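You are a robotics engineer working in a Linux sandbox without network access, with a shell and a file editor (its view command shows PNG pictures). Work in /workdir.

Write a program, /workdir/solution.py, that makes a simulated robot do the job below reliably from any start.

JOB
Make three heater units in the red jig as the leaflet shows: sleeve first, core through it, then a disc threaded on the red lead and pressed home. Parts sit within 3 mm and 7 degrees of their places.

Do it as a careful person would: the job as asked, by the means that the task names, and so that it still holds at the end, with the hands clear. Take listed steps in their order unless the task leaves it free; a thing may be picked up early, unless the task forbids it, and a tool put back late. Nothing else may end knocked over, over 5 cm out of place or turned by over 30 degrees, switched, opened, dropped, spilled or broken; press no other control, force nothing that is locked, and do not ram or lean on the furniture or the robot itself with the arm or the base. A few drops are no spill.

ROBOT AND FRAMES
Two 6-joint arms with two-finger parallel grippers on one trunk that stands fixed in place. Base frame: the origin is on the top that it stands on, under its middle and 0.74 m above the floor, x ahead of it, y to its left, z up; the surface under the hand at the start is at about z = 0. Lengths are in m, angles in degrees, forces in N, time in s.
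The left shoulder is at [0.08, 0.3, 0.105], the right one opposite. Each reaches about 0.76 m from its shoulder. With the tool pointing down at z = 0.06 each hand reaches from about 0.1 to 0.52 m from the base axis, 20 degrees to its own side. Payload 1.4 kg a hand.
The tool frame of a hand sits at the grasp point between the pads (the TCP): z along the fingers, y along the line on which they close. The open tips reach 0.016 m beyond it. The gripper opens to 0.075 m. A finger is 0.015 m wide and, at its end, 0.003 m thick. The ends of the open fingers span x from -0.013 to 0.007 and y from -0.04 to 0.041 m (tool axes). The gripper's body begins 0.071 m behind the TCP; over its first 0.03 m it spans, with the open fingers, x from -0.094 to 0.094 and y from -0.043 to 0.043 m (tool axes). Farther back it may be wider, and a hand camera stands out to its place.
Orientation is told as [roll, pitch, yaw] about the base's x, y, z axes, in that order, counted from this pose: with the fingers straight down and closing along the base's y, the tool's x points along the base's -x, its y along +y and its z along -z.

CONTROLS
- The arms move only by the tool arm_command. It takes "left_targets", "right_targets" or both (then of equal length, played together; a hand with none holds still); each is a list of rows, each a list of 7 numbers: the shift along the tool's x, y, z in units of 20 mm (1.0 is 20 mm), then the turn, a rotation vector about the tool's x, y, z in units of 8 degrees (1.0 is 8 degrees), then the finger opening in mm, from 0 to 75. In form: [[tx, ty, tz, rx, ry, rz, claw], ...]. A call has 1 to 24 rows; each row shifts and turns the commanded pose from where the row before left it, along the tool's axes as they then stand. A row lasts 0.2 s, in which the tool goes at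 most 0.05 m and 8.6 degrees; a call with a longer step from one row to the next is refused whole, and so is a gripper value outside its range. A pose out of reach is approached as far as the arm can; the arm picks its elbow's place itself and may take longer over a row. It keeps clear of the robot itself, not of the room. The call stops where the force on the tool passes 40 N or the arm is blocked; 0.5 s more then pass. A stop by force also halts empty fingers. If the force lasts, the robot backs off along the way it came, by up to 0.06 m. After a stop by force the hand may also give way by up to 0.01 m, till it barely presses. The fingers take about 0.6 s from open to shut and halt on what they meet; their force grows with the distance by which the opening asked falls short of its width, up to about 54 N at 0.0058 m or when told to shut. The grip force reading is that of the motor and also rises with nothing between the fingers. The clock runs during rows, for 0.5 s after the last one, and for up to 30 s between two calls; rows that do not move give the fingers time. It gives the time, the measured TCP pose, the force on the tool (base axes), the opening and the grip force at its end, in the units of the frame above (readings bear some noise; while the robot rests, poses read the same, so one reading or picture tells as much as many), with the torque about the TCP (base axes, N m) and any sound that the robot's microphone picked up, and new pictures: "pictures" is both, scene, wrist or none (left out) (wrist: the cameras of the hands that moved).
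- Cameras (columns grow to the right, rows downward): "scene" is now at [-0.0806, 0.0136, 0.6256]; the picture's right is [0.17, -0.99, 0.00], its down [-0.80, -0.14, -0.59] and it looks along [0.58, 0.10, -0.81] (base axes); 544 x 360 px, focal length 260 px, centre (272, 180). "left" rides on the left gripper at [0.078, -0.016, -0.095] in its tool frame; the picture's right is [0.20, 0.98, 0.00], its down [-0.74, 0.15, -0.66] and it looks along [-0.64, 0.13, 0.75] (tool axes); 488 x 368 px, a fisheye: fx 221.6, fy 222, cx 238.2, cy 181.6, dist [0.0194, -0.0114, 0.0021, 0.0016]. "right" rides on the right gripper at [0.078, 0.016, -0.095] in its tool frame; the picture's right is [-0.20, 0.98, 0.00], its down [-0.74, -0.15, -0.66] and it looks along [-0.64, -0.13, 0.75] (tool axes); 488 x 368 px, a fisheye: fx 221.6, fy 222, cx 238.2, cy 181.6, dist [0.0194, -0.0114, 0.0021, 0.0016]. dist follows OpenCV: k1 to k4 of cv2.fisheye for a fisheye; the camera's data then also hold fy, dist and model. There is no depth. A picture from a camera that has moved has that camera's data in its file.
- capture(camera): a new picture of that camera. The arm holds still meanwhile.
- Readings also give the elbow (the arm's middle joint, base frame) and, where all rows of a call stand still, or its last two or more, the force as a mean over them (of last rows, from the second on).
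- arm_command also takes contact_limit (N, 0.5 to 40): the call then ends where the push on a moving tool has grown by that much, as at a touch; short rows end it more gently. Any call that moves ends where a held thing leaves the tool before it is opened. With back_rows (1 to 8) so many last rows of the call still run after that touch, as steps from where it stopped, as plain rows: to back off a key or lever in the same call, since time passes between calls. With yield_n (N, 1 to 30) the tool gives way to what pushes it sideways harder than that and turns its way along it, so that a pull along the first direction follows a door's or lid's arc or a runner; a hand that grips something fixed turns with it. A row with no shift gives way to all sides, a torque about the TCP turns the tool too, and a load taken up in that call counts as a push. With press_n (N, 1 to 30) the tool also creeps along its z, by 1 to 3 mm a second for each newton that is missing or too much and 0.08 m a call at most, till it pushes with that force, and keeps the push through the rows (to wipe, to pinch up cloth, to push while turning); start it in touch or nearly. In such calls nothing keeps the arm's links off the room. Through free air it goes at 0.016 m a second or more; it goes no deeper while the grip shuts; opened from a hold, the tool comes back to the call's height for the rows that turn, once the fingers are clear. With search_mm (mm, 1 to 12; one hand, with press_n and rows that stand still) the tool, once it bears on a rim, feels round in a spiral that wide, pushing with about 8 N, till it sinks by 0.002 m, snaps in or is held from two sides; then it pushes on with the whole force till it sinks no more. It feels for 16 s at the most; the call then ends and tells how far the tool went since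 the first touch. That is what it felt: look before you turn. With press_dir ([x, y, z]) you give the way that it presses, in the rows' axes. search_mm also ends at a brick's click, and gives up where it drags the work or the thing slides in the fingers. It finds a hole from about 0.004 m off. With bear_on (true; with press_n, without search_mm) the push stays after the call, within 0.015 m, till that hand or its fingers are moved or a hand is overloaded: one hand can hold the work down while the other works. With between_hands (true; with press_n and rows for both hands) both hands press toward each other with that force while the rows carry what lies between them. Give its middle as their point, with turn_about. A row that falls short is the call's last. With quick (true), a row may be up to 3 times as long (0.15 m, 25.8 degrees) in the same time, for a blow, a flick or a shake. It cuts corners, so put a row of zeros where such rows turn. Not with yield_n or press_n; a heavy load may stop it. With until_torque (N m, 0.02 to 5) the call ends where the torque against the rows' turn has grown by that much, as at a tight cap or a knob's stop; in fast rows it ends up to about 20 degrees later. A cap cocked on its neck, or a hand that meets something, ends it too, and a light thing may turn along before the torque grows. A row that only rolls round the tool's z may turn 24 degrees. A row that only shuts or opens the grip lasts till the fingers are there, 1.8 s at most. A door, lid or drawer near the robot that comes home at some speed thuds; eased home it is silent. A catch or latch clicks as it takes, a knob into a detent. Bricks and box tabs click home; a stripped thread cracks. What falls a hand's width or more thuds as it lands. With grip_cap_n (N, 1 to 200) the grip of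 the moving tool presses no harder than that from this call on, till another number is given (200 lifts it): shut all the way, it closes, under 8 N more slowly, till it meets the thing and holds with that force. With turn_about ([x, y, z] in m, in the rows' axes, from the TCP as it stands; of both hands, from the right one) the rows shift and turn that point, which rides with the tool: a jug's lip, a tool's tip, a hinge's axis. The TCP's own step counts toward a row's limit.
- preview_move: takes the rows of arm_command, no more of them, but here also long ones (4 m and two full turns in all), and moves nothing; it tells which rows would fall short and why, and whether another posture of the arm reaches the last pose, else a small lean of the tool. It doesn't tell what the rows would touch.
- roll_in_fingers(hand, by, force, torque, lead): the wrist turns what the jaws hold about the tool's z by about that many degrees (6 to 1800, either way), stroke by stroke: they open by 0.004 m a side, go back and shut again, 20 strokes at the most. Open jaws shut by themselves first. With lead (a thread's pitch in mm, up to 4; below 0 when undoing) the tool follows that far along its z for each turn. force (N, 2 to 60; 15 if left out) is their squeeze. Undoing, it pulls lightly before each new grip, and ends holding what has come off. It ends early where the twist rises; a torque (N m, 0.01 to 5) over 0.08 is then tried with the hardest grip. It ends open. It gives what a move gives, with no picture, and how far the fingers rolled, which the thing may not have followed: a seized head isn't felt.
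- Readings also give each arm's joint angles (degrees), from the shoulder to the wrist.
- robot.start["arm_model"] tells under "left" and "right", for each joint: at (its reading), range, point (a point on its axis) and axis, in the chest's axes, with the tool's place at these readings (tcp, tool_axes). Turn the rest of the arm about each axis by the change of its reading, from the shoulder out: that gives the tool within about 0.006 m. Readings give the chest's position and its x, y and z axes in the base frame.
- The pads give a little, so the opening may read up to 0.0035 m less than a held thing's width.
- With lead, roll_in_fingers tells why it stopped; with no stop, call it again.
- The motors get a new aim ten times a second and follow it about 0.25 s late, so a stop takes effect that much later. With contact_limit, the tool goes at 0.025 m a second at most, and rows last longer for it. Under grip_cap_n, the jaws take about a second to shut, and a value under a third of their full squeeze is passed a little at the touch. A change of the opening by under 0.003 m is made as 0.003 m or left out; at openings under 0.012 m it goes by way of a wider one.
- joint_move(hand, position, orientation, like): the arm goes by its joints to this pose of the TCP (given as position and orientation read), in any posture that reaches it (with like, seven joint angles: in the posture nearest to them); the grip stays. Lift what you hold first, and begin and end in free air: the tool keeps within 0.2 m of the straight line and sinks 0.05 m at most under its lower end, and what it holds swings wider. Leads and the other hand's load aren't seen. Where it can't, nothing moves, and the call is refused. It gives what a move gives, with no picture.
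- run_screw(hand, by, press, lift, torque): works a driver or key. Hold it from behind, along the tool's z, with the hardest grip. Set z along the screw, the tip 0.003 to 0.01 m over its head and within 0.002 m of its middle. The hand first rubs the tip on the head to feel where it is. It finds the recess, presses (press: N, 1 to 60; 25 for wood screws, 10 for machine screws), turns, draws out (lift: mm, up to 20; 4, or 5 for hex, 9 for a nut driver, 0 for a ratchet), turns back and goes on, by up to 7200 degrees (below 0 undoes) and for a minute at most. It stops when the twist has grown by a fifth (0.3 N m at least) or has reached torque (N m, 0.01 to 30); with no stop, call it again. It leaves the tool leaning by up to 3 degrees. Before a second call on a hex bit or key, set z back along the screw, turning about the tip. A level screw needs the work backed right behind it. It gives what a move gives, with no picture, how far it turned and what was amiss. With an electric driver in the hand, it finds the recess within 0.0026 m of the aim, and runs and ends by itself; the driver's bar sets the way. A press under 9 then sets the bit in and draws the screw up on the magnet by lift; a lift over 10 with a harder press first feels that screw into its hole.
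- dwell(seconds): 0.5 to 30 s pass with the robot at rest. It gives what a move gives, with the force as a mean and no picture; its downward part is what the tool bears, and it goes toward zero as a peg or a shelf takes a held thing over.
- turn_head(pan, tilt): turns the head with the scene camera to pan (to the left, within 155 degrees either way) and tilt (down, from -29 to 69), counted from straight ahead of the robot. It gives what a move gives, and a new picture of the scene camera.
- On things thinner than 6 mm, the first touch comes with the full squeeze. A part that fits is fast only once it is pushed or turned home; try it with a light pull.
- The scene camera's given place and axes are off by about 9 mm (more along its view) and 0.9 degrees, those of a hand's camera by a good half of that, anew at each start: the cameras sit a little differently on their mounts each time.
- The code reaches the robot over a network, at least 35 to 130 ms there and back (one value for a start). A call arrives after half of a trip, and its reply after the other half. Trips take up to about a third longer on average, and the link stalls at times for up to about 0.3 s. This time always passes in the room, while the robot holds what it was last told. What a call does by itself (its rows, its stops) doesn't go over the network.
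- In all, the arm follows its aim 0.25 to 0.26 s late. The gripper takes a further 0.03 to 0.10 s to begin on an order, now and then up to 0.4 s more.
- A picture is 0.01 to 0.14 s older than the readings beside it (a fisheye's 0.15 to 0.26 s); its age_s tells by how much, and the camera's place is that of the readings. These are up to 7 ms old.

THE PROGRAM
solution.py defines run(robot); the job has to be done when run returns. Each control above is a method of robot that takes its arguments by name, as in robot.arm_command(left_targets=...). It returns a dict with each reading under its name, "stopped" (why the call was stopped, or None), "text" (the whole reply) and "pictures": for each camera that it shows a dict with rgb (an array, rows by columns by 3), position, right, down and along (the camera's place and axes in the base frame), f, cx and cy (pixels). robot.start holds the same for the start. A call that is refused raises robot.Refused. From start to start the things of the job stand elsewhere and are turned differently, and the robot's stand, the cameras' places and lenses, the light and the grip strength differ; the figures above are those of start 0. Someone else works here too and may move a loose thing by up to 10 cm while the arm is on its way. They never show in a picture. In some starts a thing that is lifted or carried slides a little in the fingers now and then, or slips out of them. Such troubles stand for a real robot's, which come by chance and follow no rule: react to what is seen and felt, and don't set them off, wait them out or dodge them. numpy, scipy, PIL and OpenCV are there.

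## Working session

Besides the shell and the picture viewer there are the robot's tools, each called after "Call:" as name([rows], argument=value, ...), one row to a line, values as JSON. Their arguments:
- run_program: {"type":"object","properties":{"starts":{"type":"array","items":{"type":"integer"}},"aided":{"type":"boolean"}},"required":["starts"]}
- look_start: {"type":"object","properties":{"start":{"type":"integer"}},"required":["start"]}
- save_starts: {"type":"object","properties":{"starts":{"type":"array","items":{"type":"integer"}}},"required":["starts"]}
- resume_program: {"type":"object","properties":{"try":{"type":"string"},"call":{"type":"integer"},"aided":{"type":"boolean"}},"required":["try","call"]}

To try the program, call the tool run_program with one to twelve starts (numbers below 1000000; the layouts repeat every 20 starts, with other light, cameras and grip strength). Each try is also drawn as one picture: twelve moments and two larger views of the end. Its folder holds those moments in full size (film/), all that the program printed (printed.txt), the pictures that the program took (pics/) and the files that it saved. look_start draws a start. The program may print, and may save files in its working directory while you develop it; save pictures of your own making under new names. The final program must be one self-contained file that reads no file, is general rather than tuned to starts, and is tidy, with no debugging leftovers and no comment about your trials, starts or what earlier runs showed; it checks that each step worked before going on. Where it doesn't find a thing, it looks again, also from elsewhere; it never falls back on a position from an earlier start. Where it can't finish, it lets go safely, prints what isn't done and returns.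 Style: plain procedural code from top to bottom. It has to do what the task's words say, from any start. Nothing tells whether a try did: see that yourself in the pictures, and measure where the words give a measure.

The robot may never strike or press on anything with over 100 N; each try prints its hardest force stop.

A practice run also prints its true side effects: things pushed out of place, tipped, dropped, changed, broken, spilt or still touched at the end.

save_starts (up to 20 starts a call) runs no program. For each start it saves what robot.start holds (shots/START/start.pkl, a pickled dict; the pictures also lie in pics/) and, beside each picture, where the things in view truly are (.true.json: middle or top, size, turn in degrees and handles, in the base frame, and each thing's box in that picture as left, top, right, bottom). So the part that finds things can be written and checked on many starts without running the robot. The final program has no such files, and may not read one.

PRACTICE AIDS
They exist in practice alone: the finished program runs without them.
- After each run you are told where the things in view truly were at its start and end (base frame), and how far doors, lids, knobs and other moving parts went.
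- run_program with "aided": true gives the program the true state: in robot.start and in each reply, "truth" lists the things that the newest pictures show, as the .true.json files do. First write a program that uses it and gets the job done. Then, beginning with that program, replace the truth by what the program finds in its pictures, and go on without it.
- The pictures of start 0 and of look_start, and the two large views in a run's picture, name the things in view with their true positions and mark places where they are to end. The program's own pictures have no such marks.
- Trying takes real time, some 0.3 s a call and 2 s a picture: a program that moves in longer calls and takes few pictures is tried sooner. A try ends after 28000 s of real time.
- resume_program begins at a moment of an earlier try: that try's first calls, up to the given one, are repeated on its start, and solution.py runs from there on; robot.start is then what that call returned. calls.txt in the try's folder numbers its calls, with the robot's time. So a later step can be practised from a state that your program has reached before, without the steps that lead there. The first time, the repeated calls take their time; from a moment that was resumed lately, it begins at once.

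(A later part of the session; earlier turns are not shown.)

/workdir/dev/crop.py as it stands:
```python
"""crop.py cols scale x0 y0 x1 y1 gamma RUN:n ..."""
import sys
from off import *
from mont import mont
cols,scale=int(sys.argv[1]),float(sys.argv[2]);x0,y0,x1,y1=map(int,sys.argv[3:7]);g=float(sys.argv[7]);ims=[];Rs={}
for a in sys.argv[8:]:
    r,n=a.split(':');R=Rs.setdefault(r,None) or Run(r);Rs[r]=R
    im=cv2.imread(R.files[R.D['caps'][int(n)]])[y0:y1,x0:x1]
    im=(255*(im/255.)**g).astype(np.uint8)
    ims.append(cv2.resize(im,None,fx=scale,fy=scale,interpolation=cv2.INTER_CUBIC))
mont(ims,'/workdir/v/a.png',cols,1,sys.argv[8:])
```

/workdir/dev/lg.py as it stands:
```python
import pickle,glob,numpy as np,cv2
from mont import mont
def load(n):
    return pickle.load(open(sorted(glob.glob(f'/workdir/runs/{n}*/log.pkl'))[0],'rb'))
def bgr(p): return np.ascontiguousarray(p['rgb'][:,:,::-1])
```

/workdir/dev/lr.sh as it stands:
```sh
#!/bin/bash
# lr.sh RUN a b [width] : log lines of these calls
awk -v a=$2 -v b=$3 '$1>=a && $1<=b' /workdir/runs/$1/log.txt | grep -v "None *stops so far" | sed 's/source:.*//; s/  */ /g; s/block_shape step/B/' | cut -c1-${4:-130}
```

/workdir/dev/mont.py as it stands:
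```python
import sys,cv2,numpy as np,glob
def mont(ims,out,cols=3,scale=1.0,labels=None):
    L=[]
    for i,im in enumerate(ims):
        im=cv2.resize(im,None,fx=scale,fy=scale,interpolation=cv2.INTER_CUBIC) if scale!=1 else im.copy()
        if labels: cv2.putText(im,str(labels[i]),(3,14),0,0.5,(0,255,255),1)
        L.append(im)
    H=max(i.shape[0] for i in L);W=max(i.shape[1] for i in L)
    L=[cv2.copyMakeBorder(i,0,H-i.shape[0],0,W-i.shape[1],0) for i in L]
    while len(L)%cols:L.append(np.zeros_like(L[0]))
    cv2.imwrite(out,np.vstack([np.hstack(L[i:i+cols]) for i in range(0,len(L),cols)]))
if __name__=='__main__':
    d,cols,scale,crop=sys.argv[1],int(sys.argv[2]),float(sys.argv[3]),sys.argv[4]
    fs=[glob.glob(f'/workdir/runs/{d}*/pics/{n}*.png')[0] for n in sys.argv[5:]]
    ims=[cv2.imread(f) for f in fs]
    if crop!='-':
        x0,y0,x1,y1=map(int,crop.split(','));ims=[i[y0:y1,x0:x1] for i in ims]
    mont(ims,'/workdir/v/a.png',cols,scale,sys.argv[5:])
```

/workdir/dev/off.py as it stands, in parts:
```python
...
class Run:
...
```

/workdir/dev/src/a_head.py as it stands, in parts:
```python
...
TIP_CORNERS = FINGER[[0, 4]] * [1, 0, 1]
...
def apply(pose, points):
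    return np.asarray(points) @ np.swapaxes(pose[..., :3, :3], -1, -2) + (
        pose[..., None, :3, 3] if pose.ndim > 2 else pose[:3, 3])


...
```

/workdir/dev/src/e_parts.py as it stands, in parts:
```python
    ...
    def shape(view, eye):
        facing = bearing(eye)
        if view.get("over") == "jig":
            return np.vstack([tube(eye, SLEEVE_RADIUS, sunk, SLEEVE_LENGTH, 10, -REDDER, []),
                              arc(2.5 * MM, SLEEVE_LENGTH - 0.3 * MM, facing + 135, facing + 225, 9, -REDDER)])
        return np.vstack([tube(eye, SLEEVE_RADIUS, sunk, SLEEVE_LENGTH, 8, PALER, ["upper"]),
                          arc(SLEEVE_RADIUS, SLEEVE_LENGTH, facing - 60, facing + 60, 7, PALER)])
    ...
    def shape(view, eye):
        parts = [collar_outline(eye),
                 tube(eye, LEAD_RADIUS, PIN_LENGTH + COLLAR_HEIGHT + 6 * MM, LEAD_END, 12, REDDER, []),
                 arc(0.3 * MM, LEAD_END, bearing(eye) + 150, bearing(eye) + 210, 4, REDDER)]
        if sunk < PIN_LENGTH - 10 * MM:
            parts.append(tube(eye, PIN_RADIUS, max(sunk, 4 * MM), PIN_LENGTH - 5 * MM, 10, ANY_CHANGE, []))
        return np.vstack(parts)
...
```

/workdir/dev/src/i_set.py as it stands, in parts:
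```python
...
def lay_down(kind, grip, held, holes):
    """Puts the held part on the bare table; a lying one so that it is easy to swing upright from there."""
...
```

Call:
run_program(starts=[0,1,2,3,9,25], aided=true)

```text
start 0: the program ran to its end; ended at 765 s after 600 calls; force stops 0; side effects: none; picture: runs/020_start0/film.png
truly, at the start (base frame, m): large sleeve middle [0.334, -0.19, 0.019], turned -123.0 degrees; large core middle [0.476, -0.094, 0.047], turned -120.0 degrees; large sleeve middle [0.306, -0.234, 0.019], turned -123.0 degrees; large core middle [0.454, -0.141, 0.047], turned -111.0 degrees; large sleeve middle [0.278, -0.278, 0.019], turned -123.0 degrees; large core middle [0.435, -0.189, 0.047], turned -102.0 degrees; large disc middle [0.296, 0.24, 0.008], turned -66.0 degrees; large disc middle [0.356, 0.204, 0.008], turned -66.0 degrees; large disc middle [0.385, 0.27, 0.008], turned -66.0 degrees; shallow disc tray middle [0.348, 0.234, 0.008], turned -64.0 degrees; sleeve holder middle [0.306, -0.234, 0.008], turned -123.0 degrees; core holder middle [0.455, -0.142, 0.013], turned -113.0 degrees; small carton middle [0.697, 0.4, 0.05], turned -86.0 degrees; leaflet middle [0.64, -0.07, 0.133], turned -95.0 degrees; small carton middle [0.707, -0.42, 0.04], turned -93.0 degrees
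truly, at the end (base frame, m): large sleeve middle [0.225, -0.098, 0.003], turned -141.0 degrees; large core middle [0.477, -0.094, 0.047], turned -120.0 degrees; large sleeve middle [0.31, -0.236, 0.019], turned -129.0 degrees; large core middle [0.455, -0.141, 0.047], turned -111.0 degrees; large sleeve middle [0.277, -0.277, 0.019], turned -129.0 degrees; large core middle [0.437, -0.189, 0.046], turned -113.0 degrees; sleeve holder middle [0.31, -0.236, 0.008], turned -129.0 degrees; shallow disc tray middle [0.348, 0.234, 0.008], turned -64.0 degrees; core holder middle [0.455, -0.142, 0.013], turned -113.0 degrees; small carton middle [0.697, 0.4, 0.05], turned -86.0 degrees; small carton middle [0.707, -0.42, 0.04], turned -93.0 degrees
Unit 1 lacks: sleeve, core, disc.
Unit 2 lacks: sleeve, core, disc.
Unit 3 lacks: sleeve, core, disc.
calls 505 time 764.5 cpu 60

start 1: the program ran to its end; ended at 4637 s after 4981 calls; force stops 42, the hardest at 44 N; side effects: none; picture: runs/020_start1/film.png
truly, at the start (base frame, m): large core middle [0.49, -0.063, 0.047], turned -87.0 degrees; large core middle [0.497, -0.114, 0.047], turned -78.0 degrees; large core middle [0.508, -0.165, 0.047], turned -69.0 degrees; large disc middle [0.28, 0.314, 0.008], turned -72.0 degrees; large disc middle [0.335, 0.271, 0.008], turned -72.0 degrees; large disc middle [0.371, 0.333, 0.008], turned -72.0 degrees; shallow disc tray middle [0.331, 0.301, 0.008], turned -70.0 degrees; core holder middle [0.498, -0.115, 0.013], turned -80.0 degrees; sleeve holder middle [0.2, -0.155, 0.008], turned -87.0 degrees; leaflet middle [0.662, 0.119, 0.133], turned -87.0 degrees; small carton middle [0.707, -0.32, 0.04], turned -93.0 degrees; small carton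 middle [0.697, 0.5, 0.05], turned -86.0 degrees
truly, at the end (base frame, m): large sleeve middle [0.327, 0.135, 0.031], turned -90.0 degrees; large core middle [0.328, 0.081, 0.046], turned -90.0 degrees; large sleeve middle [0.327, 0.025, 0.031], turned -90.0 degrees; large core middle [0.326, 0.134, 0.046], turned -90.0 degrees; large sleeve middle [0.327, 0.08, 0.031], turned 0.0 degrees; large core middle [0.328, 0.024, 0.046], turned -90.0 degrees; large disc middle [0.329, 0.082, 0.061], turned -78.0 degrees; large disc middle [0.246, 0.124, 0.004], turned 172.0 degrees; large disc middle [0.329, 0.024, 0.061], turned -128.0 degrees; shallow disc tray middle [0.331, 0.301, 0.008], turned -70.0 degrees; sleeve holder middle [0.2, -0.155, 0.008], turned -87.0 degrees; core holder middle [0.498, -0.115, 0.013], turned -80.0 degrees; small carton middle [0.697, 0.5, 0.05], turned -86.0 degrees; yellow tray middle [0.277, -0.835, 0.013], turned -90.0 degrees; small carton middle [0.707, -0.32, 0.04], turned -93.0 degrees
Unit 1 lacks: disc.
Unit 2 is done.
Unit 3 is done.
calls 4759 time 4637.3 cpu 386

start 2: the program ran to its end; ended at 1549 s after 1275 calls; force stops 0; side effects: none; picture: runs/020_start2/film.png
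truly, at the start (base frame, m): large sleeve middle [0.368, -0.18, 0.019], turned -121.0 degrees; large core middle [0.48, -0.168, 0.047], turned -99.0 degrees; large sleeve middle [0.341, -0.225, 0.019], turned -121.0 degrees; large sleeve middle [0.315, -0.269, 0.019], turned -121.0 degrees; large core middle [0.477, -0.272, 0.047], turned -81.0 degrees; large disc middle [0.243, 0.231, 0.008], turned -86.0 degrees; large disc middle [0.287, 0.176, 0.008], turned -86.0 degrees; large disc middle [0.336, 0.228, 0.008], turned -86.0 degrees; sleeve holder middle [0.341, -0.225, 0.008], turned -121.0 degrees; core holder middle [0.478, -0.22, 0.013], turned -92.0 degrees; shallow disc tray middle [0.29, 0.207, 0.008], turned -84.0 degrees; small carton middle [0.697, 0.4, 0.05], turned -86.0 degrees; small carton middle [0.707, -0.42, 0.04], turned -93.0 degrees; leaflet middle [0.669, -0.062, 0.133], turned -87.0 degrees
truly, at the end (base frame, m): large sleeve middle [0.327, 0.035, 0.031], turned -87.0 degrees; large core middle [0.229, -0.15, 0.005], turned 119.0 degrees; large sleeve middle [0.327, -0.075, 0.031], turned -87.0 degrees; large core middle [0.328, -0.074, 0.047], turned -88.0 degrees; large sleeve middle [0.327, -0.02, 0.031], turned -45.0 degrees; large core middle [0.328, -0.019, 0.046], turned -90.0 degrees; large disc middle [0.328, -0.018, 0.061], turned -115.0 degrees; large disc middle [0.328, -0.074, 0.061], turned -134.0 degrees; large disc middle [0.354, 0.183, 0.008], turned 57.0 degrees; sleeve holder middle [0.341, -0.226, 0.008], turned -121.0 degrees; shallow disc tray middle [0.29, 0.206, 0.008], turned -84.0 degrees; core holder middle [0.478, -0.22, 0.013], turned -92.0 degrees; small carton middle [0.697, 0.4, 0.05], turned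 -86.0 degrees; small carton middle [0.707, -0.42, 0.04], turned -93.0 degrees
Unit 1 lacks: core, disc.
Unit 2 is done.
Unit 3 is done.
calls 1136 time 1548.9 cpu 159

start 3: the program ran to its end; ended at 1370 s after 1128 calls; force stops 0; side effects: none; picture: runs/020_start3/film.png
truly, at the start (base frame, m): large core middle [0.375, 0.111, 0.047], turned -122.0 degrees; large core middle [0.351, 0.065, 0.047], turned -113.0 degrees; large core middle [0.331, 0.017, 0.047], turned -104.0 degrees; large disc middle [0.236, 0.41, 0.008], turned -117.0 degrees; large disc middle [0.244, 0.34, 0.008], turned -117.0 degrees; large disc middle [0.314, 0.359, 0.008], turned -117.0 degrees; shallow disc tray middle [0.263, 0.365, 0.008], turned -115.0 degrees; leaflet middle [0.531, 0.153, 0.133], turned -89.0 degrees; small carton middle [0.557, -0.22, 0.04], turned -93.0 degrees; core holder middle [0.352, 0.064, 0.013], turned -115.0 degrees; small carton middle [0.547, 0.6, 0.05], turned -86.0 degrees; sleeve holder middle [0.098, -0.108, 0.008], turned -86.0 degrees
truly, at the end (base frame, m): large sleeve middle [0.177, 0.125, 0.031], turned 44.0 degrees; large core middle [0.176, 0.126, 0.046], turned -92.0 degrees; large sleeve middle [0.177, 0.235, 0.031], turned -65.0 degrees; large core middle [0.062, 0.168, 0.005], turned 176.0 degrees; large sleeve middle [0.256, -0.038, 0.003], turned 58.0 degrees; large core middle [0.176, 0.236, 0.046], turned -81.0 degrees; large disc middle [0.175, 0.127, 0.061], turned -103.0 degrees; large disc middle [0.176, 0.237, 0.061], turned -77.0 degrees; shallow disc tray middle [0.263, 0.365, 0.008], turned -115.0 degrees; small carton middle [0.557, -0.22, 0.04], turned -93.0 degrees; yellow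 tray middle [0.127, -0.735, 0.013], turned -90.0 degrees; small carton middle [0.547, 0.6, 0.05], turned -86.0 degrees; sleeve holder middle [0.098, -0.108, 0.008], turned -86.0 degrees
Unit 1 is done.
Unit 2 lacks: sleeve, core, disc.
Unit 3 is done.
calls 986 time 1370.3 cpu 112

start 9: the program ran to its end; ended at 1632 s after 1151 calls; force stops 0; side effects: none; picture: runs/020_start9/film.png
truly, at the start (base frame, m): large core middle [0.419, 0.019, 0.047], turned -101.0 degrees; large core middle [0.413, -0.032, 0.047], turned -92.0 degrees; large core middle [0.411, -0.084, 0.047], turned -83.0 degrees; large disc middle [0.2, 0.373, 0.008], turned -73.0 degrees; large disc middle [0.255, 0.329, 0.008], turned -73.0 degrees; large disc middle [0.292, 0.39, 0.008], turned -73.0 degrees; shallow disc tray middle [0.252, 0.359, 0.008], turned -71.0 degrees; leaflet middle [0.651, 0.209, 0.133], turned -89.0 degrees; core holder middle [0.414, -0.033, 0.013], turned -94.0 degrees; small carton middle [0.707, -0.22, 0.04], turned -93.0 degrees; sleeve holder middle [0.21, -0.051, 0.008], turned -120.0 degrees; small carton middle [0.697, 0.6, 0.05], turned -86.0 degrees
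truly, at the end (base frame, m): large sleeve middle [0.327, 0.18, 0.031], turned -88.0 degrees; large core middle [0.419, 0.019, 0.047], turned -101.0 degrees; large sleeve middle [0.327, 0.235, 0.031], turned -88.0 degrees; large core middle [0.413, -0.032, 0.047], turned -92.0 degrees; large sleeve middle [0.327, 0.125, 0.031], turned -172.0 degrees; large core middle [0.368, 0.151, 0.024], turned 85.0 degrees; large disc middle [0.2, 0.373, 0.008], turned -73.0 degrees; large disc middle [0.255, 0.329, 0.008], turned -73.0 degrees; large disc middle [0.292, 0.39, 0.008], turned -73.0 degrees; shallow disc tray middle [0.252, 0.359, 0.008], turned -71.0 degrees; yellow tray middle [0.277, -0.735, 0.013], turned -90.0 degrees; sleeve holder middle [0.21, -0.051, 0.008], turned -120.0 degrees; core holder middle [0.414, -0.033, 0.013], turned -94.0 degrees
Unit 1 lacks: core, disc.
Unit 2 lacks: core, disc.
Unit 3 lacks: core, disc.
calls 983 time 1632.0 cpu 195

start 25: the program ran to its end; ended at 1534 s after 1162 calls; force stops 0; side effects: none; picture: runs/020_start25/film.png
truly, at the start (base frame, m): large core middle [0.365, 0.132, 0.047], turned -107.0 degrees; large core middle [0.354, 0.081, 0.047], turned -98.0 degrees; large core middle [0.347, 0.029, 0.047], turned -89.0 degrees; leaflet middle [0.52, 0.219, 0.133], turned -89.0 degrees; small carton middle [0.557, -0.17, 0.04], turned -93.0 degrees; core holder middle [0.355, 0.08, 0.013], turned -100.0 degrees; shallow disc tray middle [0.102, 0.504, 0.008], turned -91.0 degrees; small carton middle [0.547, 0.65, 0.05], turned -86.0 degrees; sleeve holder middle [0.103, 0.012, 0.008], turned -102.0 degrees
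truly, at the end (base frame, m): large core middle [0.365, 0.132, 0.047], turned -106.0 degrees; large core middle [0.354, 0.081, 0.047], turned -98.0 degrees; large core middle [0.254, -0.017, 0.005], turned 146.0 degrees; shallow disc tray middle [0.102, 0.504, 0.008], turned -91.0 degrees; yellow tray middle [0.127, -0.685, 0.013], turned -90.0 degrees; small carton middle [0.557, -0.17, 0.04], turned -93.0 degrees; small carton middle [0.547, 0.65, 0.05], turned -86.0 degrees; packet middle [0.177, -0.835, 0.015], turned -76.0 degrees
Unit 1 lacks: core, disc.
Unit 2 lacks: core, disc.
Unit 3 lacks: core, disc.
calls 1012 time 1533.7 cpu 121
```

```bash
cd /workdir/dev; cat > sm2.sh <<'P'
#!/bin/bash
# sm2.sh RUN a b : events between these calls
awk -v a=$2 -v b=$3 '$1>=a && $1<=b' /workdir/runs/$1/log.txt | grep -E "HOLD|INSERT|!!|PREVIEW|DROP|STRAYS|REFIND|> (lay_down|press_loose)|Error|< (pick|set_in|is_seated|press_home|survey|press_loose_disc) (False|None)|< choose_grip" | grep -v "None *stops so far" | sed 's/source:<[^>]*>//; s/^ *\([0-9]*\) *[0-9.]* */\1 /; s/  */ /g; s/offset \[0. 0. 0.\] //; s/\(\.[0-9]\)[0-9]* /\1 /g; s/choose_grip/grip/; s/\[ /[/g; s/> lay_down.*/LAY/' | cut -c1-${W:-120} | head -${N:-45}
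P
chmod +x sm2.sh; N=34 ./sm2.sh 020_start0 0 505
```

```text
23 < grip {cost:1.1 hand:right pick:[-14 20] hole:0 set:[20.6 20]}
34 !! arm_command None heard: thud
36 DROP sleeve <325.7 13.0 170.9|y-163.4 z19.1,8.1>
36 < set_in False
46 < is_seated False
53 STRAYS left sleeve [325.7 13. 170.9] 30 [325 -46 32]y65 0.9 [352 -76 32]y89 0.6 [380 -104 0]y89 0.6 [338 -93 32]y0 0.
56 STRAYS left sleeve [325.7 13. 170.9] -30 [328 -48 32]y65 0.9 [319 91 0]up 0.6 [358 -80 32]y89 0.5 [332 -29 32]y95 0.5
56 < grip {cost:24.4 hand:left pick:[-95 15]}
58 REFIND pic58 sleeve 15 [-1.1 -1.1 0. ] yaw 65.0 score 0.92
62 REFIND pic62 sleeve 2 [-0.5 -1. 0. ] yaw 65.0 score 0.90
72 REFIND pic72 sleeve 3 [0. 1. 0.] yaw 65.0 score 0.87
74 REFIND pic74 sleeve 1.5 [0.5 0. 0. ] yaw 65.0 score 0.88
78 LAY
100 STRAYS right sleeve [250.6 -73.6 0. ] 30 [241 -69 0]y130 0.9 [313 -105 0]y105 0.7 [296 -39 0]y85 0.6 [347 36 32]y89 
103 STRAYS right sleeve [250.6 -73.6 0. ] -30 [242 -70 0]y130 0.9 [346 -66 32]y89 0.6 [346 54 32]y95 0.6 [368 -99 0]y0 0
103 < grip {cost:1.9 hand:right pick:[130 -42] hole:2 set:[10.8 48] way:0}
106 REFIND pic106 sleeve 15 [-5.5 -6.6 0. ] yaw 122.5 score 0.76
109 REFIND pic109 sleeve 2 [-2.5 0. 0. ] yaw 127.0 score 0.93
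116 REFIND pic116 sleeve 3 [-0.5 -0.5 0. ] yaw 125.5 score 0.93
123 REFIND pic123 sleeve 1.5 [0. 0. 0.] yaw 125.5 score 0.94
138 STRAYS right sleeve [242.1 -70.1 0. ] 30 [241 -70 0]y130 0.9 [313 -104 0]y89 0.7 [297 -40 0]y85 0.6 [346 53 32]y95 0
141 STRAYS right sleeve [242.1 -70.1 0. ] -30 [243 -71 0]y130 0.9 [348 -56 32]y89 0.6 [346 -10 32]y89 0.6 [346 55 32]y89
141 < grip {cost:3.8 hand:right pick:[-50 -42] hole:2 set:[10.8 48] way:1}
144 REFIND pic144 sleeve 15 [1.1 -5.5 0. ] yaw -53.0 score 0.94
151 REFIND pic151 sleeve 2 [-1. 0.5 0. ] yaw -53.0 score 0.94
160 REFIND pic160 sleeve 3 [-0.5 -0.5 0. ] yaw -50.0 score 0.87
164 REFIND pic164 sleeve 1.5 [2. 1. 0.] yaw -50.0 score 0.88
174 STRAYS right sleeve [242.6 -71.1 0. ] 30 [240 -69 0]y130 0.9 [314 -105 0]y105 0.7 [347 52 32]y89 0.6 [296 -42 0]y85 
177 STRAYS right sleeve [242.6 -71.1 0. ] -30 [243 -71 0]y130 0.9 [347 -56 32]y89 0.6 [347 -11 32]y89 0.6 [347 -84 32]y8
177 < grip {cost:6.9 hand:right pick:[130 -42] hole:2 set:[10.8 48] way:0}
180 REFIND pic180 sleeve 15 [-5.5 -6.6 0. ] yaw 122.5 score 0.77
182 REFIND pic182 sleeve 2 [-4. 0. 0.] yaw 127.0 score 0.94
189 REFIND pic189 sleeve 3 [1. 0. 0.] yaw 128.5 score 0.93
191 REFIND pic191 sleeve 1.5 [0. -0.5 0. ] yaw 130.0 score 0.93
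```

```bash
cd /workdir/dev; ./lr.sh 020_start0 103 130; python3 crop.py 4 1.6 100 0 380 280 1 020_start0:106 020_start0:109 020_start0:116 020_start0:123 020_start0:58 020_start0:72 020_start0:74 020_start0:100
```

```text
103 189.7 STRAYS right sleeve [250.66 -73.61 0. ] -30 [242 -70 0]y130 0.95 [346 -66 32]y89 0.69 [346 54 32]y95 0.67 [368 -99 0]y0 
103 189.7 < find_stray [<251.8 -81.6 3.0|y130.0 z-40.0,50.0>]
103 189.7 > choose_grip sleeve [0 1 2]
103 189.7 < choose_grip {cost:1.997 hand:right 
103 189.7 > pick sleeve {cost:1.997 hand:right 
104 195.9 . right 24 lag [ -0.71 -4.25 110.03] [-0.7 -1 -0.2] 0.0259 0.1
105 198.2 . right 9 lag [-0.21 1.05 1.53] [-0.3 -0.2 0.7] 0.0259 0.1
106 198.2 REFIND pic106 sleeve 15 [-5.5 -6.6 0. ] yaw 122.5 score 0.76
107 199.8 . right 4 lag [1.03 0.43 0.79] [-0.1 0.2 0.8] 0.0259 0
108 200.5 . right 1 lag [1.28 0.87 0.3 ] [-0.4 -1.4 0.8] 0.0259 0
109 200.5 REFIND pic109 sleeve 2 [-2.5 0. 0. ] yaw 127.0 score 0.93
110 201.5 . right 1 lag [1.47 0.75 0.89] [-0.4 1.1 -0.1] 0.0259 0
111 202.2 . right 1 lag [1.27 0.85 0.59] [-0.1 0.6 -0.4] 0.0259 0.1
112 203.0 . right 1 lag [0.77 0.15 1.29] [-0.3 0.1 0.3] 0.0259 0
113 203.8 . right 1 lag [0.97 0.65 1.49] [-0.3 -1 1.6] 0.0259 0.1
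114 204.5 . right 1 lag [0.67 0.55 3.29] [0.2 2.9 5.4] 0.0259 0.1
115 205.7 . right 3 lag [0.67 0.55 3.29] [1.1 2.9 5.4] 0.0259 0
116 205.7 REFIND pic116 sleeve 3 [-0.5 -0.5 0. ] yaw 125.5 score 0.93
117 206.7 . right 1 lag [1.63 0.49 1.66] [2.1 1.5 2.2] 0.0259 0.1
118 207.6 . right 1 lag [2. 0.64 1.96] [2.1 1.8 3.1] 0.0259 0
119 208.3 . right 1 lag [2.1 0.64 1.96] [1.7 1.2 3.6] 0.0259 0.2
120 209.1 . right 1 lag [2.1 0.64 2.06] [2.8 2.1 3.2] 0.0259 0.1
121 209.8 . right 1 lag [2.1 0.64 2.06] [1.4 1.6 2.9] 0.0259 0
122 210.6 . right 1 lag [2.1 0.64 2.06] [1.8 2.3 3.1] 0.0259 0.1
123 210.6 REFIND pic123 sleeve 1.5 [0. 0. 0.] yaw 125.5 score 0.94
124 211.5 . right 1 lag [2.1 0.64 2.06] [3 2.2 3] 0.0259 0
125 212.3 . right 1 lag [2.1 0.64 2.06] [1.6 1.5 3.3] 0.0259 0.1
126 213.1 . right 1 lag [2.1 0.64 2.06] [2 2.2 2.8] 0.0259 0
127 213.8 . right 1 lag [2.1 0.64 2.06] [2.3 2 2.8] 0.0259 0
128 214.6 . right 1 lag [2.1 0.64 2.06] [1.1 2.5 2.7] 0.0259 0.1
129 215.6 . right 1 lag [2.1 0.64 2.06] [1.3 1.5 2.9] 0.0259 0
```

View /workdir/v/a.png

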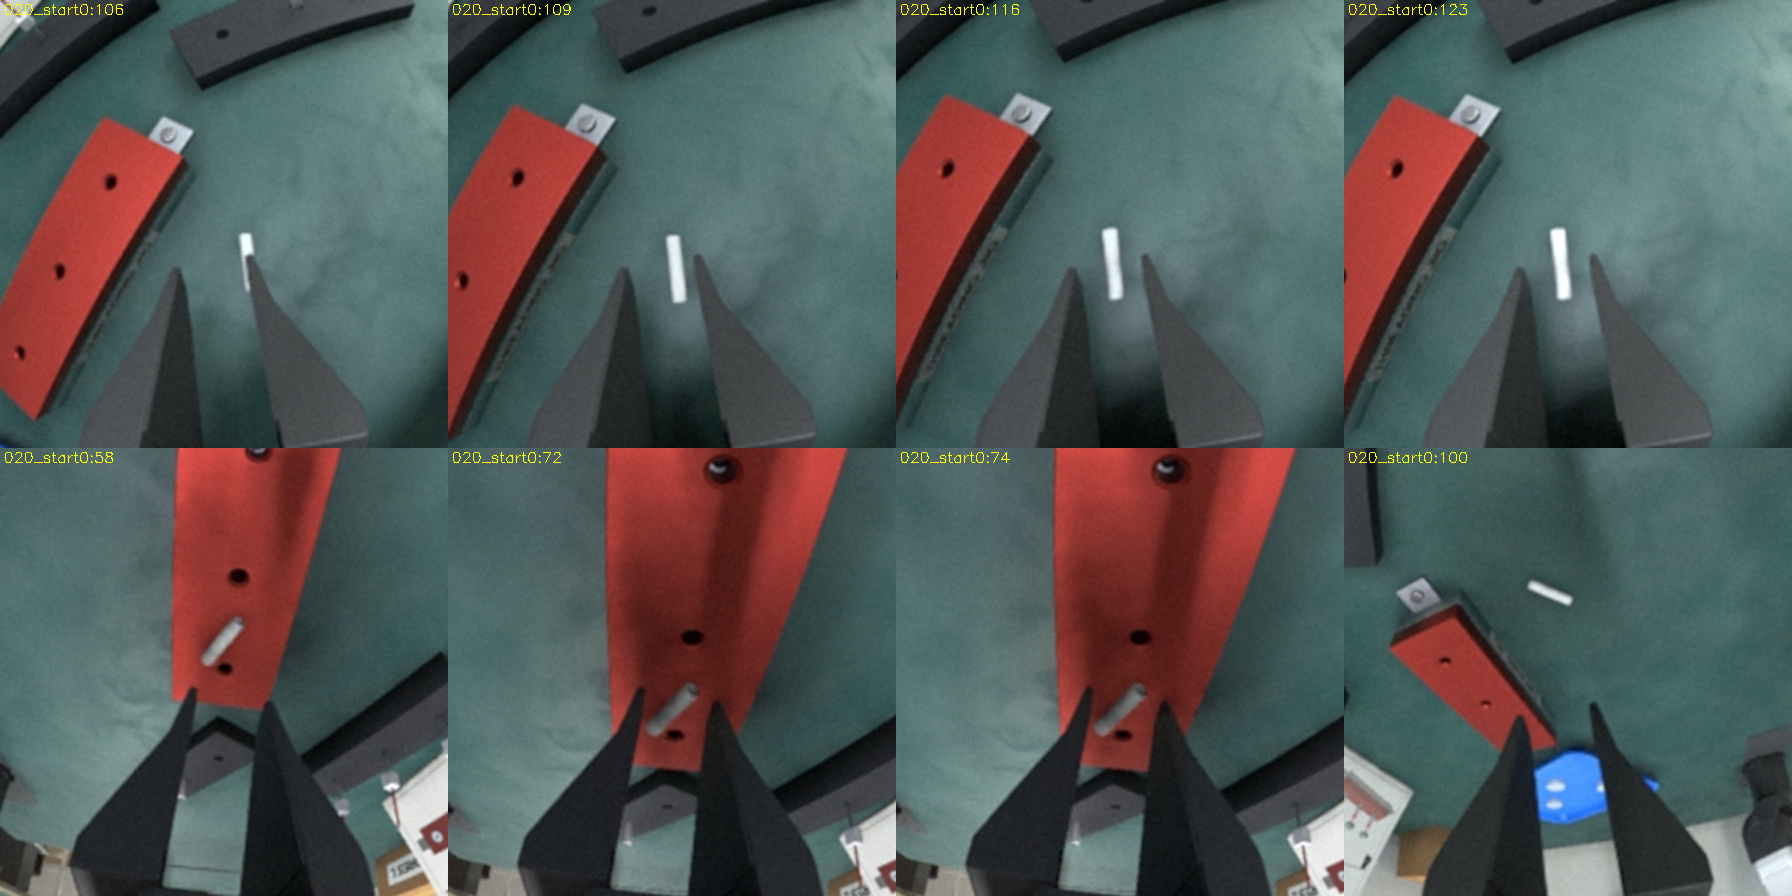

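```bash
cd /workdir/dev; ./lr.sh 020_start0 130 135; ./lr.sh 020_start0 165 171;  ./lr.sh 020_start0 75 78; python3 - <<'P'
from off import *
R=Run('020_start0')
for n in (72,74,116,123,160,164,189,191):
    p=R.D['pics'][n];T=p['tool'];t=[t for t in R.D['truth'][n] if t['name']=='large sleeve' and t['tilt']>45][0]
    print(n,'tips',apply(T,TIP_CORNERS)*1e3 .__float__(),'lean',np.degrees(np.arcsin(-T[2,0])),'roll',np.degrees(T[2,1]),t['centre']) if 0 else print(n,'tips',(apply(T,TIP_CORNERS)*1e3).ravel(),'lean %.1f roll %.1f'%(np.degrees(np.arcsin(-T[2,0])),np.degrees(T[2,1])),t['centre'])
P
grep -A3 "END" /workdir/runs/020_start0/log.txt | cut -c1-400
```

```text
131 217.4 . right 4 lag [1.4 0.14 1.76] [0.4 -0.8 -0.1] 0 41.6
132 218.9 . right 4 lag [4.7 4.34 3.06] [2.4 3.4 6] 0.0257 0.2
132 218.9 > take_stock sleeve
132 218.9 > survey right sleeve holder
133 224.5 . right 24 lag [-16.96 58.13 29.8 ] [-0.1 -0.3 -1.1] 0.0259 0
134 227.7 . right 13 lag [0.14 0.03 0.3 ] [0.5 -0.3 0.8] 0.0259 0.1
135 227.7 spot sleeve holder [<301.8 -234.1 16.0|y-123.0 z0.0,0.0> 0.9152]
135 227.7 fit pic135 B [-1.78 0.99 -0.29] [-0.28 0.23 0.42] sh 0.83 seen 1.00 sw -0.02 sc 98
135 227.7 fit pic135 B [ 0.98 0.41 -0.31] [-0.29 0.23 0.42] sh 0.83 seen 1.00 sw -0.01 sc 98
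135 227.7 < survey pic135
135 227.7 fit pic135 sleeve step [-0.18 -0.34 -0.01] [ 0.52 -0.25 0. ] sh 0.01 seen 1.00 sw 0.28 sc -16
135 227.7 fit pic135 sleeve step [-1.13 0.13 0.11] [-0.39 -1.26 0. ] sh 0.86 seen 1.00 sw 0.57 sc 23
135 227.7 fit pic135 sleeve step [-0.78 0.34 0.07] [ 0.25 -1.84 -0. ] sh 0.84 seen 1.00 sw 0.60 sc 22
135 227.7 > find_stray sleeve
165 264.9 . right 1 lag [-1.3 1.57 1.22] [-0.3 -0.2 1.2] 0.0259 0
167 266.5 . right 4 lag [-1.3 1.17 0.62] [-0.1 0 0.4] 0 41.3
168 268.1 . right 4 lag [-2.1 0.37 0.72] [-1.1 0.2 0.2] 0.0259 0.1
168 268.1 > take_stock sleeve
168 268.1 > survey right sleeve holder
169 273.6 . right 24 lag [ 0.15 1.23 30. ] [0.7 1.5 1] 0.0259 0.1
170 275.1 . right 5 lag [-0.05 0.63 0.7 ] [0.5 0.8 1] 0.0259 0.2
171 275.1 spot sleeve holder [<305.8 -231.9 16.0|y-123.0 z0.0,0.0> 0.9123]
171 275.1 fit pic171 B [-2.47 2.44 -4.51] [ 0.84 -0.97 -0.7 ] sh 0.86 seen 1.00 sw 0.26 sc 96
171 275.1 fit pic171 B [-0.63 0.69 -0.29] [ 0.05 -0.11 -0.3 ] sh 0.85 seen 1.00 sw -0.00 sc 102
171 275.1 < survey pic171
171 275.1 fit pic171 sleeve step [-0.41 -0.76 -0.02] [ 1.08 -0.48 0. ] sh 0.02 seen 1.00 sw 0.26 sc -16
171 275.1 fit pic171 sleeve step [-0.9 0.08 0.09] [-0.55 -1.06 0. ] sh 0.94 seen 1.00 sw 0.54 sc 27
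171 275.1 fit pic171 sleeve step [-0.74 0.4 0.08] [-0.16 -1.38 -0. ] sh 0.90 seen 1.00 sw 0.65 sc 25
171 275.1 > find_stray sleeve
 75 139.9 . left 1 lag [0.95 0.51 0.74] [0.4 -0.9 2.3] 0.0265 0
 77 141.6 . left 4 lag [0.45 0.81 0.74] [-0.1 0.3 1] 0.0049 54
 78 143.2 . left 5 lag [ 0.93 0.66 -1.17] [-0.7 0.3 -0.4] 0.0049 54
 78 143.2 < pick <-19.1 0.0 20.4|y180.0 z75.0,0.0>
 78 143.2 > lay_down sleeve {cost:24.4 hand:left 
72 tips [328.39 -40.17  31.55 327.38 -51.39  36.24] lean 15.1 roll 0.1 [0.324, -0.054, 0.034]
74 tips [328.69 -40.07  31.65 327.68 -51.29  36.34] lean 15.1 roll 0.1 [0.324, -0.054, 0.034]
116 tips [234.04 -76.76  14.08 227.54 -69.1    7.14] lean -42.2 roll 0.1 [0.247, -0.078, 0.003]
123 tips [233.61 -76.84  14.94 227.15 -69.18   7.96] lean -42.4 roll -0.3 [0.247, -0.078, 0.003]
160 tips [241.89 -70.63  39.85 247.81 -77.94  32.08] lean -47.1 roll 1.0 [0.247, -0.078, 0.003]
164 tips [248.12 -77.62  39.48 254.55 -85.28  32.48] lean -42.5 roll 0.2 [0.247, -0.078, 0.003]
189 tips [233.34 -77.03  13.66 226.87 -69.34   6.74] lean -42.1 roll 0.2 [0.247, -0.078, 0.003]
191 tips [233.36 -77.01  13.96 226.89 -69.32   7.04] lean -42.1 roll 0.1 [0.247, -0.078, 0.003]
505 764.5 END {jig:<330.7 -13.6 30.0|y-89.1 z0.0,-0.0> tray:<390.0 254.0 16.0|y-153.0 z0.0,0.0> sleeve holder:<315.3 -227.5 11.2|y-129.5 z0.0,0.0> core holder:<452.7 -140.5 25.2|y-112.9 z-0.0,-0.0>} [[ 0.5  -2.64 -0.01] [-0.59  2.21 -0.04]]
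```

View /workdir/runs/020_start0/film.png

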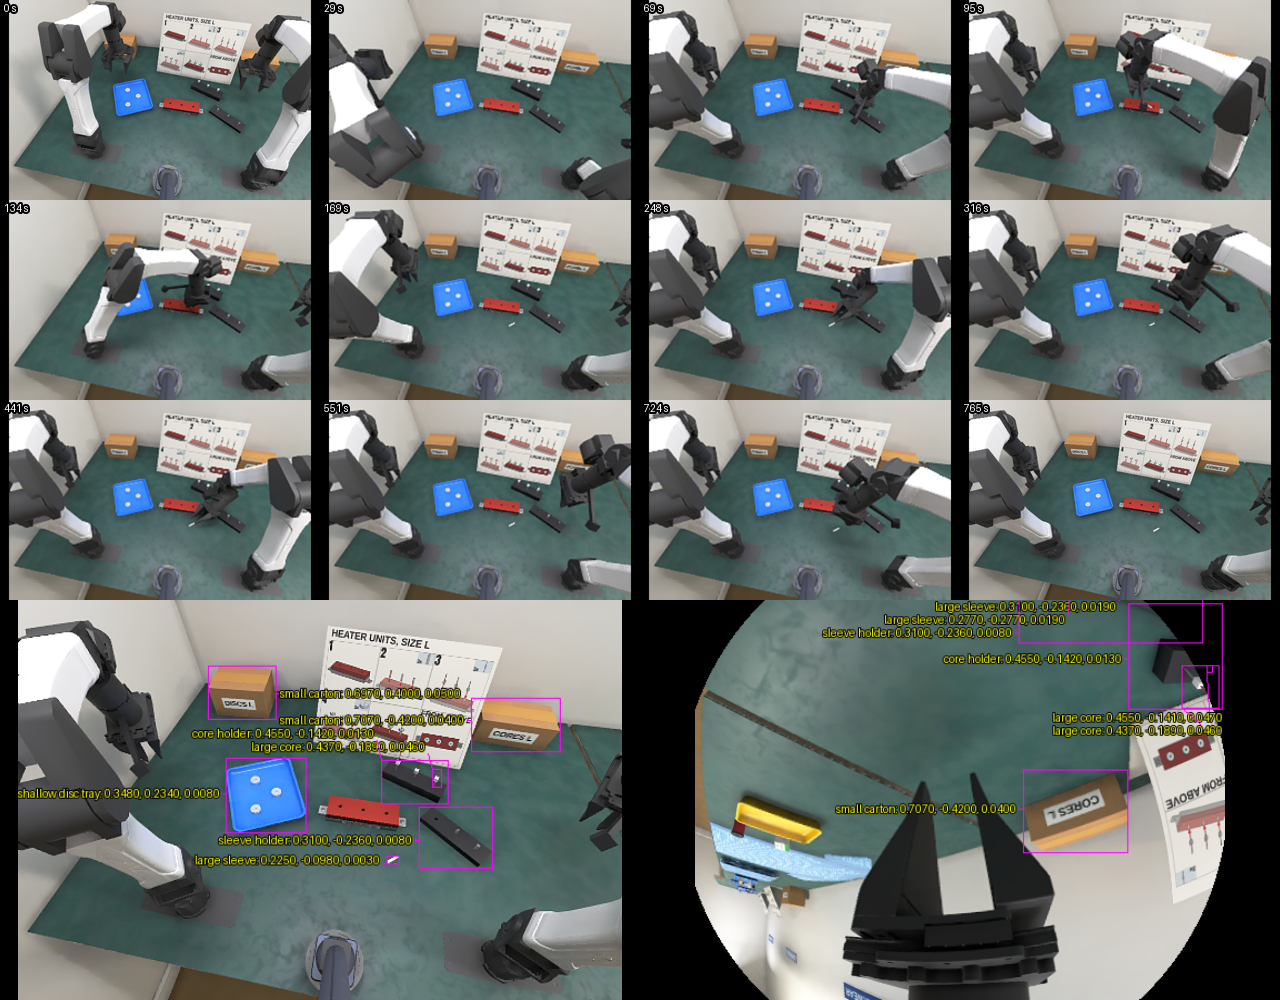

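```bash
cd /workdir/dev; ls /workdir/runs/020_start0/film; python3 - <<'P'
import cv2,glob
from mont import mont
f=sorted(glob.glob('/workdir/runs/020_start0/film/*'))
ims=[cv2.imread(x) for x in f];print([i.shape for i in ims][:3])
import numpy as np
def g(im): return (255*(im/255.)**0.55).astype(np.uint8)
h,w=ims[0].shape[:2]
sel=[(6,.5,.25),(8,.5,.25),(7,.5,.15),(10,.5,.25)]
out=[cv2.resize(g(ims[k][int(y*h):int((y+.5)*h),int(x*w):int((x+.4)*w)]),None,fx=3.5*544/w,fy=3.5*544/w,interpolation=cv2.INTER_CUBIC) for k,x,y in sel]
mont(out,'/workdir/v/a.png',2,1,[str(s[0]) for s in sel])
P
```

```text
00_0s.png
01_29s.png
02_69s.png
03_95s.png
04_134s.png
05_169s.png
06_248s.png
07_316s.png
08_441s.png
09_551s.png
10_724s.png
11_765s.png
[(400, 640, 3), (400, 640, 3), (400, 640, 3)]
```

View /workdir/v/a.png

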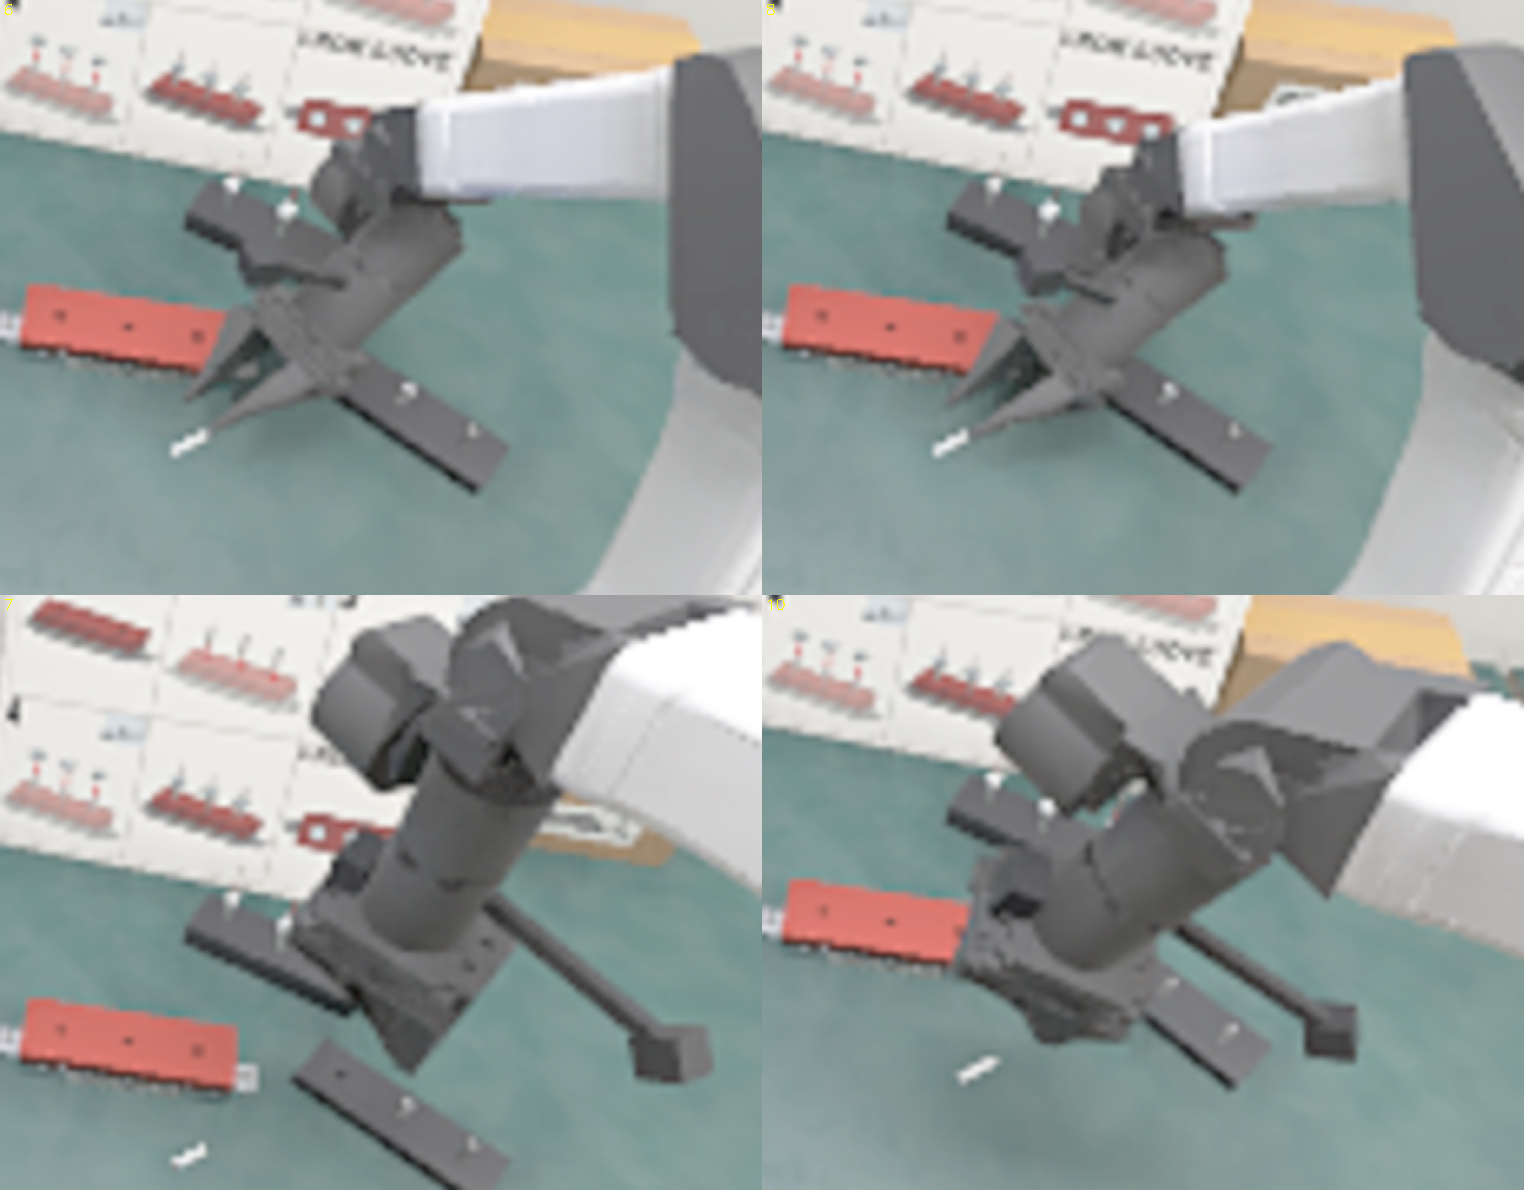

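```bash
cd /workdir/dev; grep -n "DROP" /workdir/runs/020_start{1,2,3,9,25}/log.txt | sed 's/.*020_//; s/log.txt:[0-9]*://; s/|.*//; s/  */ /g'; N=50 W=110 ./sm2.sh 020_start1 30 700 | grep -v "HOLD\|sleeve [23] \|sleeve 1.5"
```

```text
start1/163 210.8 DROP sleeve <320.6 86.6 125.5
start1/356 440.1 DROP core <392.5 -10.2 172.1
start1/1333 1565.4 DROP disc <326.9 158.3 169.1
start2/158 205.1 DROP sleeve <323.4 -14.1 170.8
start2/417 510.2 DROP core <336.4 15.0 169.5
start2/1068 1470.5 DROP disc <327.0 49.4 169.0
start3/168 229.0 DROP sleeve <160.8 113.3 168.7
start3/694 1057.0 DROP core <172.2 126.6 153.2
start3/917 1293.2 DROP disc <220.3 150.6 169.3
start9/ 40 93.8 DROP sleeve <326.5 124.1 153.0
start9/258 364.8 DROP core <320.0 174.3 138.5
start25/257 338.2 DROP sleeve <169.4 188.3 170.2
84 INSERT sleeve above seat -1.3 set [28.7 20] miss [0.5 0.78] F [-0.4 0.3 8.4] true [327. 135.] z16 tilt 1
88 < grip {cost:0.7 hand:right pick:[17.0 20] hole:2 set:[23.5 20]}
147 INSERT sleeve above seat -1.5 set [23.5 20] miss [0.7 -0.48] F [0.1 0.2 8. ] true [327. 25.] z16 tilt 1
151 < grip {cost:0.8 hand:right pick:[7.0 15] hole:1 set:[23.5 15]}
161 !! arm_command None heard: thud
163 DROP sleeve <320.6 86.6 125.5|y-157.0 z13.6,8.0>
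163 < set_in False
173 < is_seated False
181 STRAYS left sleeve [320.6 86.6 125.5] 30 [338 74 32]y29 0.9 [365 66 0]y35 0.9 [323 -28 0]y0 0.7 [306 -6 32
184 STRAYS left sleeve [320.6 86.6 125.5] -30 [341 71 32]y29 0.9 [357 47 0]y29 0.9 [339 -18 0]y119 0.6 [339 -1
184 < grip {cost:13.4 hand:left pick:[-150 -42] hole:1 set:[-11.2 48] way:1}
187 REFIND pic187 sleeve 15 [-3.3 6.6 0. ] yaw -148.5 score 0.94
253 INSERT sleeve above seat 1.1 set [-11.2 48] miss [0.9 -0.4 ] F [-5.1 2.6 8.7] true [327. 80.] z18 tilt 178
259 < grip {cost:4.5 hand:right pick:[16.4 30] hole:0 set:[8.3 30]}
335 INSERT core above seat -1.1 set [8.3 30] miss [0.1 0.03] F [-0.8 -0.1 8.3] true [328. 135.] z4 tilt 1
339 < grip {cost:1.0 hand:right pick:[20.7 20] hole:1 set:[13.5 20]}
354 !! arm_command None heard: thud
356 DROP core <392.5 -10.2 172.1|y-164.2 z21.5,8.0>
356 < set_in False
366 < is_seated False
371 STRAYS right core [392.5 -10.2 172.1] 30 [440 14 0]y67 0.8 [428 -13 0]y-114 0.6 [448 35 0]y67 0.4 [418 -31
374 STRAYS right core [392.5 -10.2 172.1] -30 [436 8 0]y67 0.8 [423 -23 0]y-114 0.6 [492 -52 26]y-177 0.4 [446
376 < grip {cost:3.5 hand:left pick:[67.5 -42] hole:1 set:[3.6 48] way:0}
379 REFIND pic379 core 15 [2.2 -12.1 0. ] yaw 63.0 score 0.91
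381 REFIND pic381 core 2 [-2.5 -0.5 0. ] yaw 63.0 score 0.91
390 REFIND pic390 core 3 [0.5 1.5 0. ] yaw 63.0 score 0.90
392 REFIND pic392 core 1.5 [0.5 1. 0. ] yaw 63.0 score 0.91
447 INSERT core above seat 26.5 set [3.6 48] miss [10.1 1.54] F [-2.5 1.3 8.7] true [339. 82.] z31 tilt 9
481 INSERT core above seat 33.0 set [3.6 48] miss [0.6 -0.33] F [-4.2 1.1 8.8] true [337. 81.] z37 tilt 14
517 INSERT core offset [-1.3 -0.0 0. ] above seat 32.9 set [3.6 48] miss [2.5 -0.21] F [-3.8 0.1 9.6] true [34
566 INSERT core offset [1.3 0.0 0. ] above seat 7.9 set [3.6 48] miss [27.3 2.06] F [3.6 2.6 7.8] true [365. 8
620 INSERT core offset [-0.0 1.3 0. ] above seat -1.2 set [3.6 48] miss [7.5 3.02] F [0.2 0.5 3.5] true [347. 
629 < is_seated False
639 STRAYS left core [436.5 8.3 0. ] 30 [382 94 0]y-37 0.8 [546 -96 0]y-24 0.7 [512 -78 26]y-24 0.7 [342 105 3
642 STRAYS left core [436.5 8.3 0. ] -30 [383 79 0]y-5 0.43
644 STRAYS left core [436.5 8.3 0. ] 0 [382 87 0]y-24 0.53
644 < grip {cost:26.2 hand:left pick:[-25 -10]}
646 REFIND pic646 core 15 [0. -3.3 0. ] yaw -17.5 score 0.74
```

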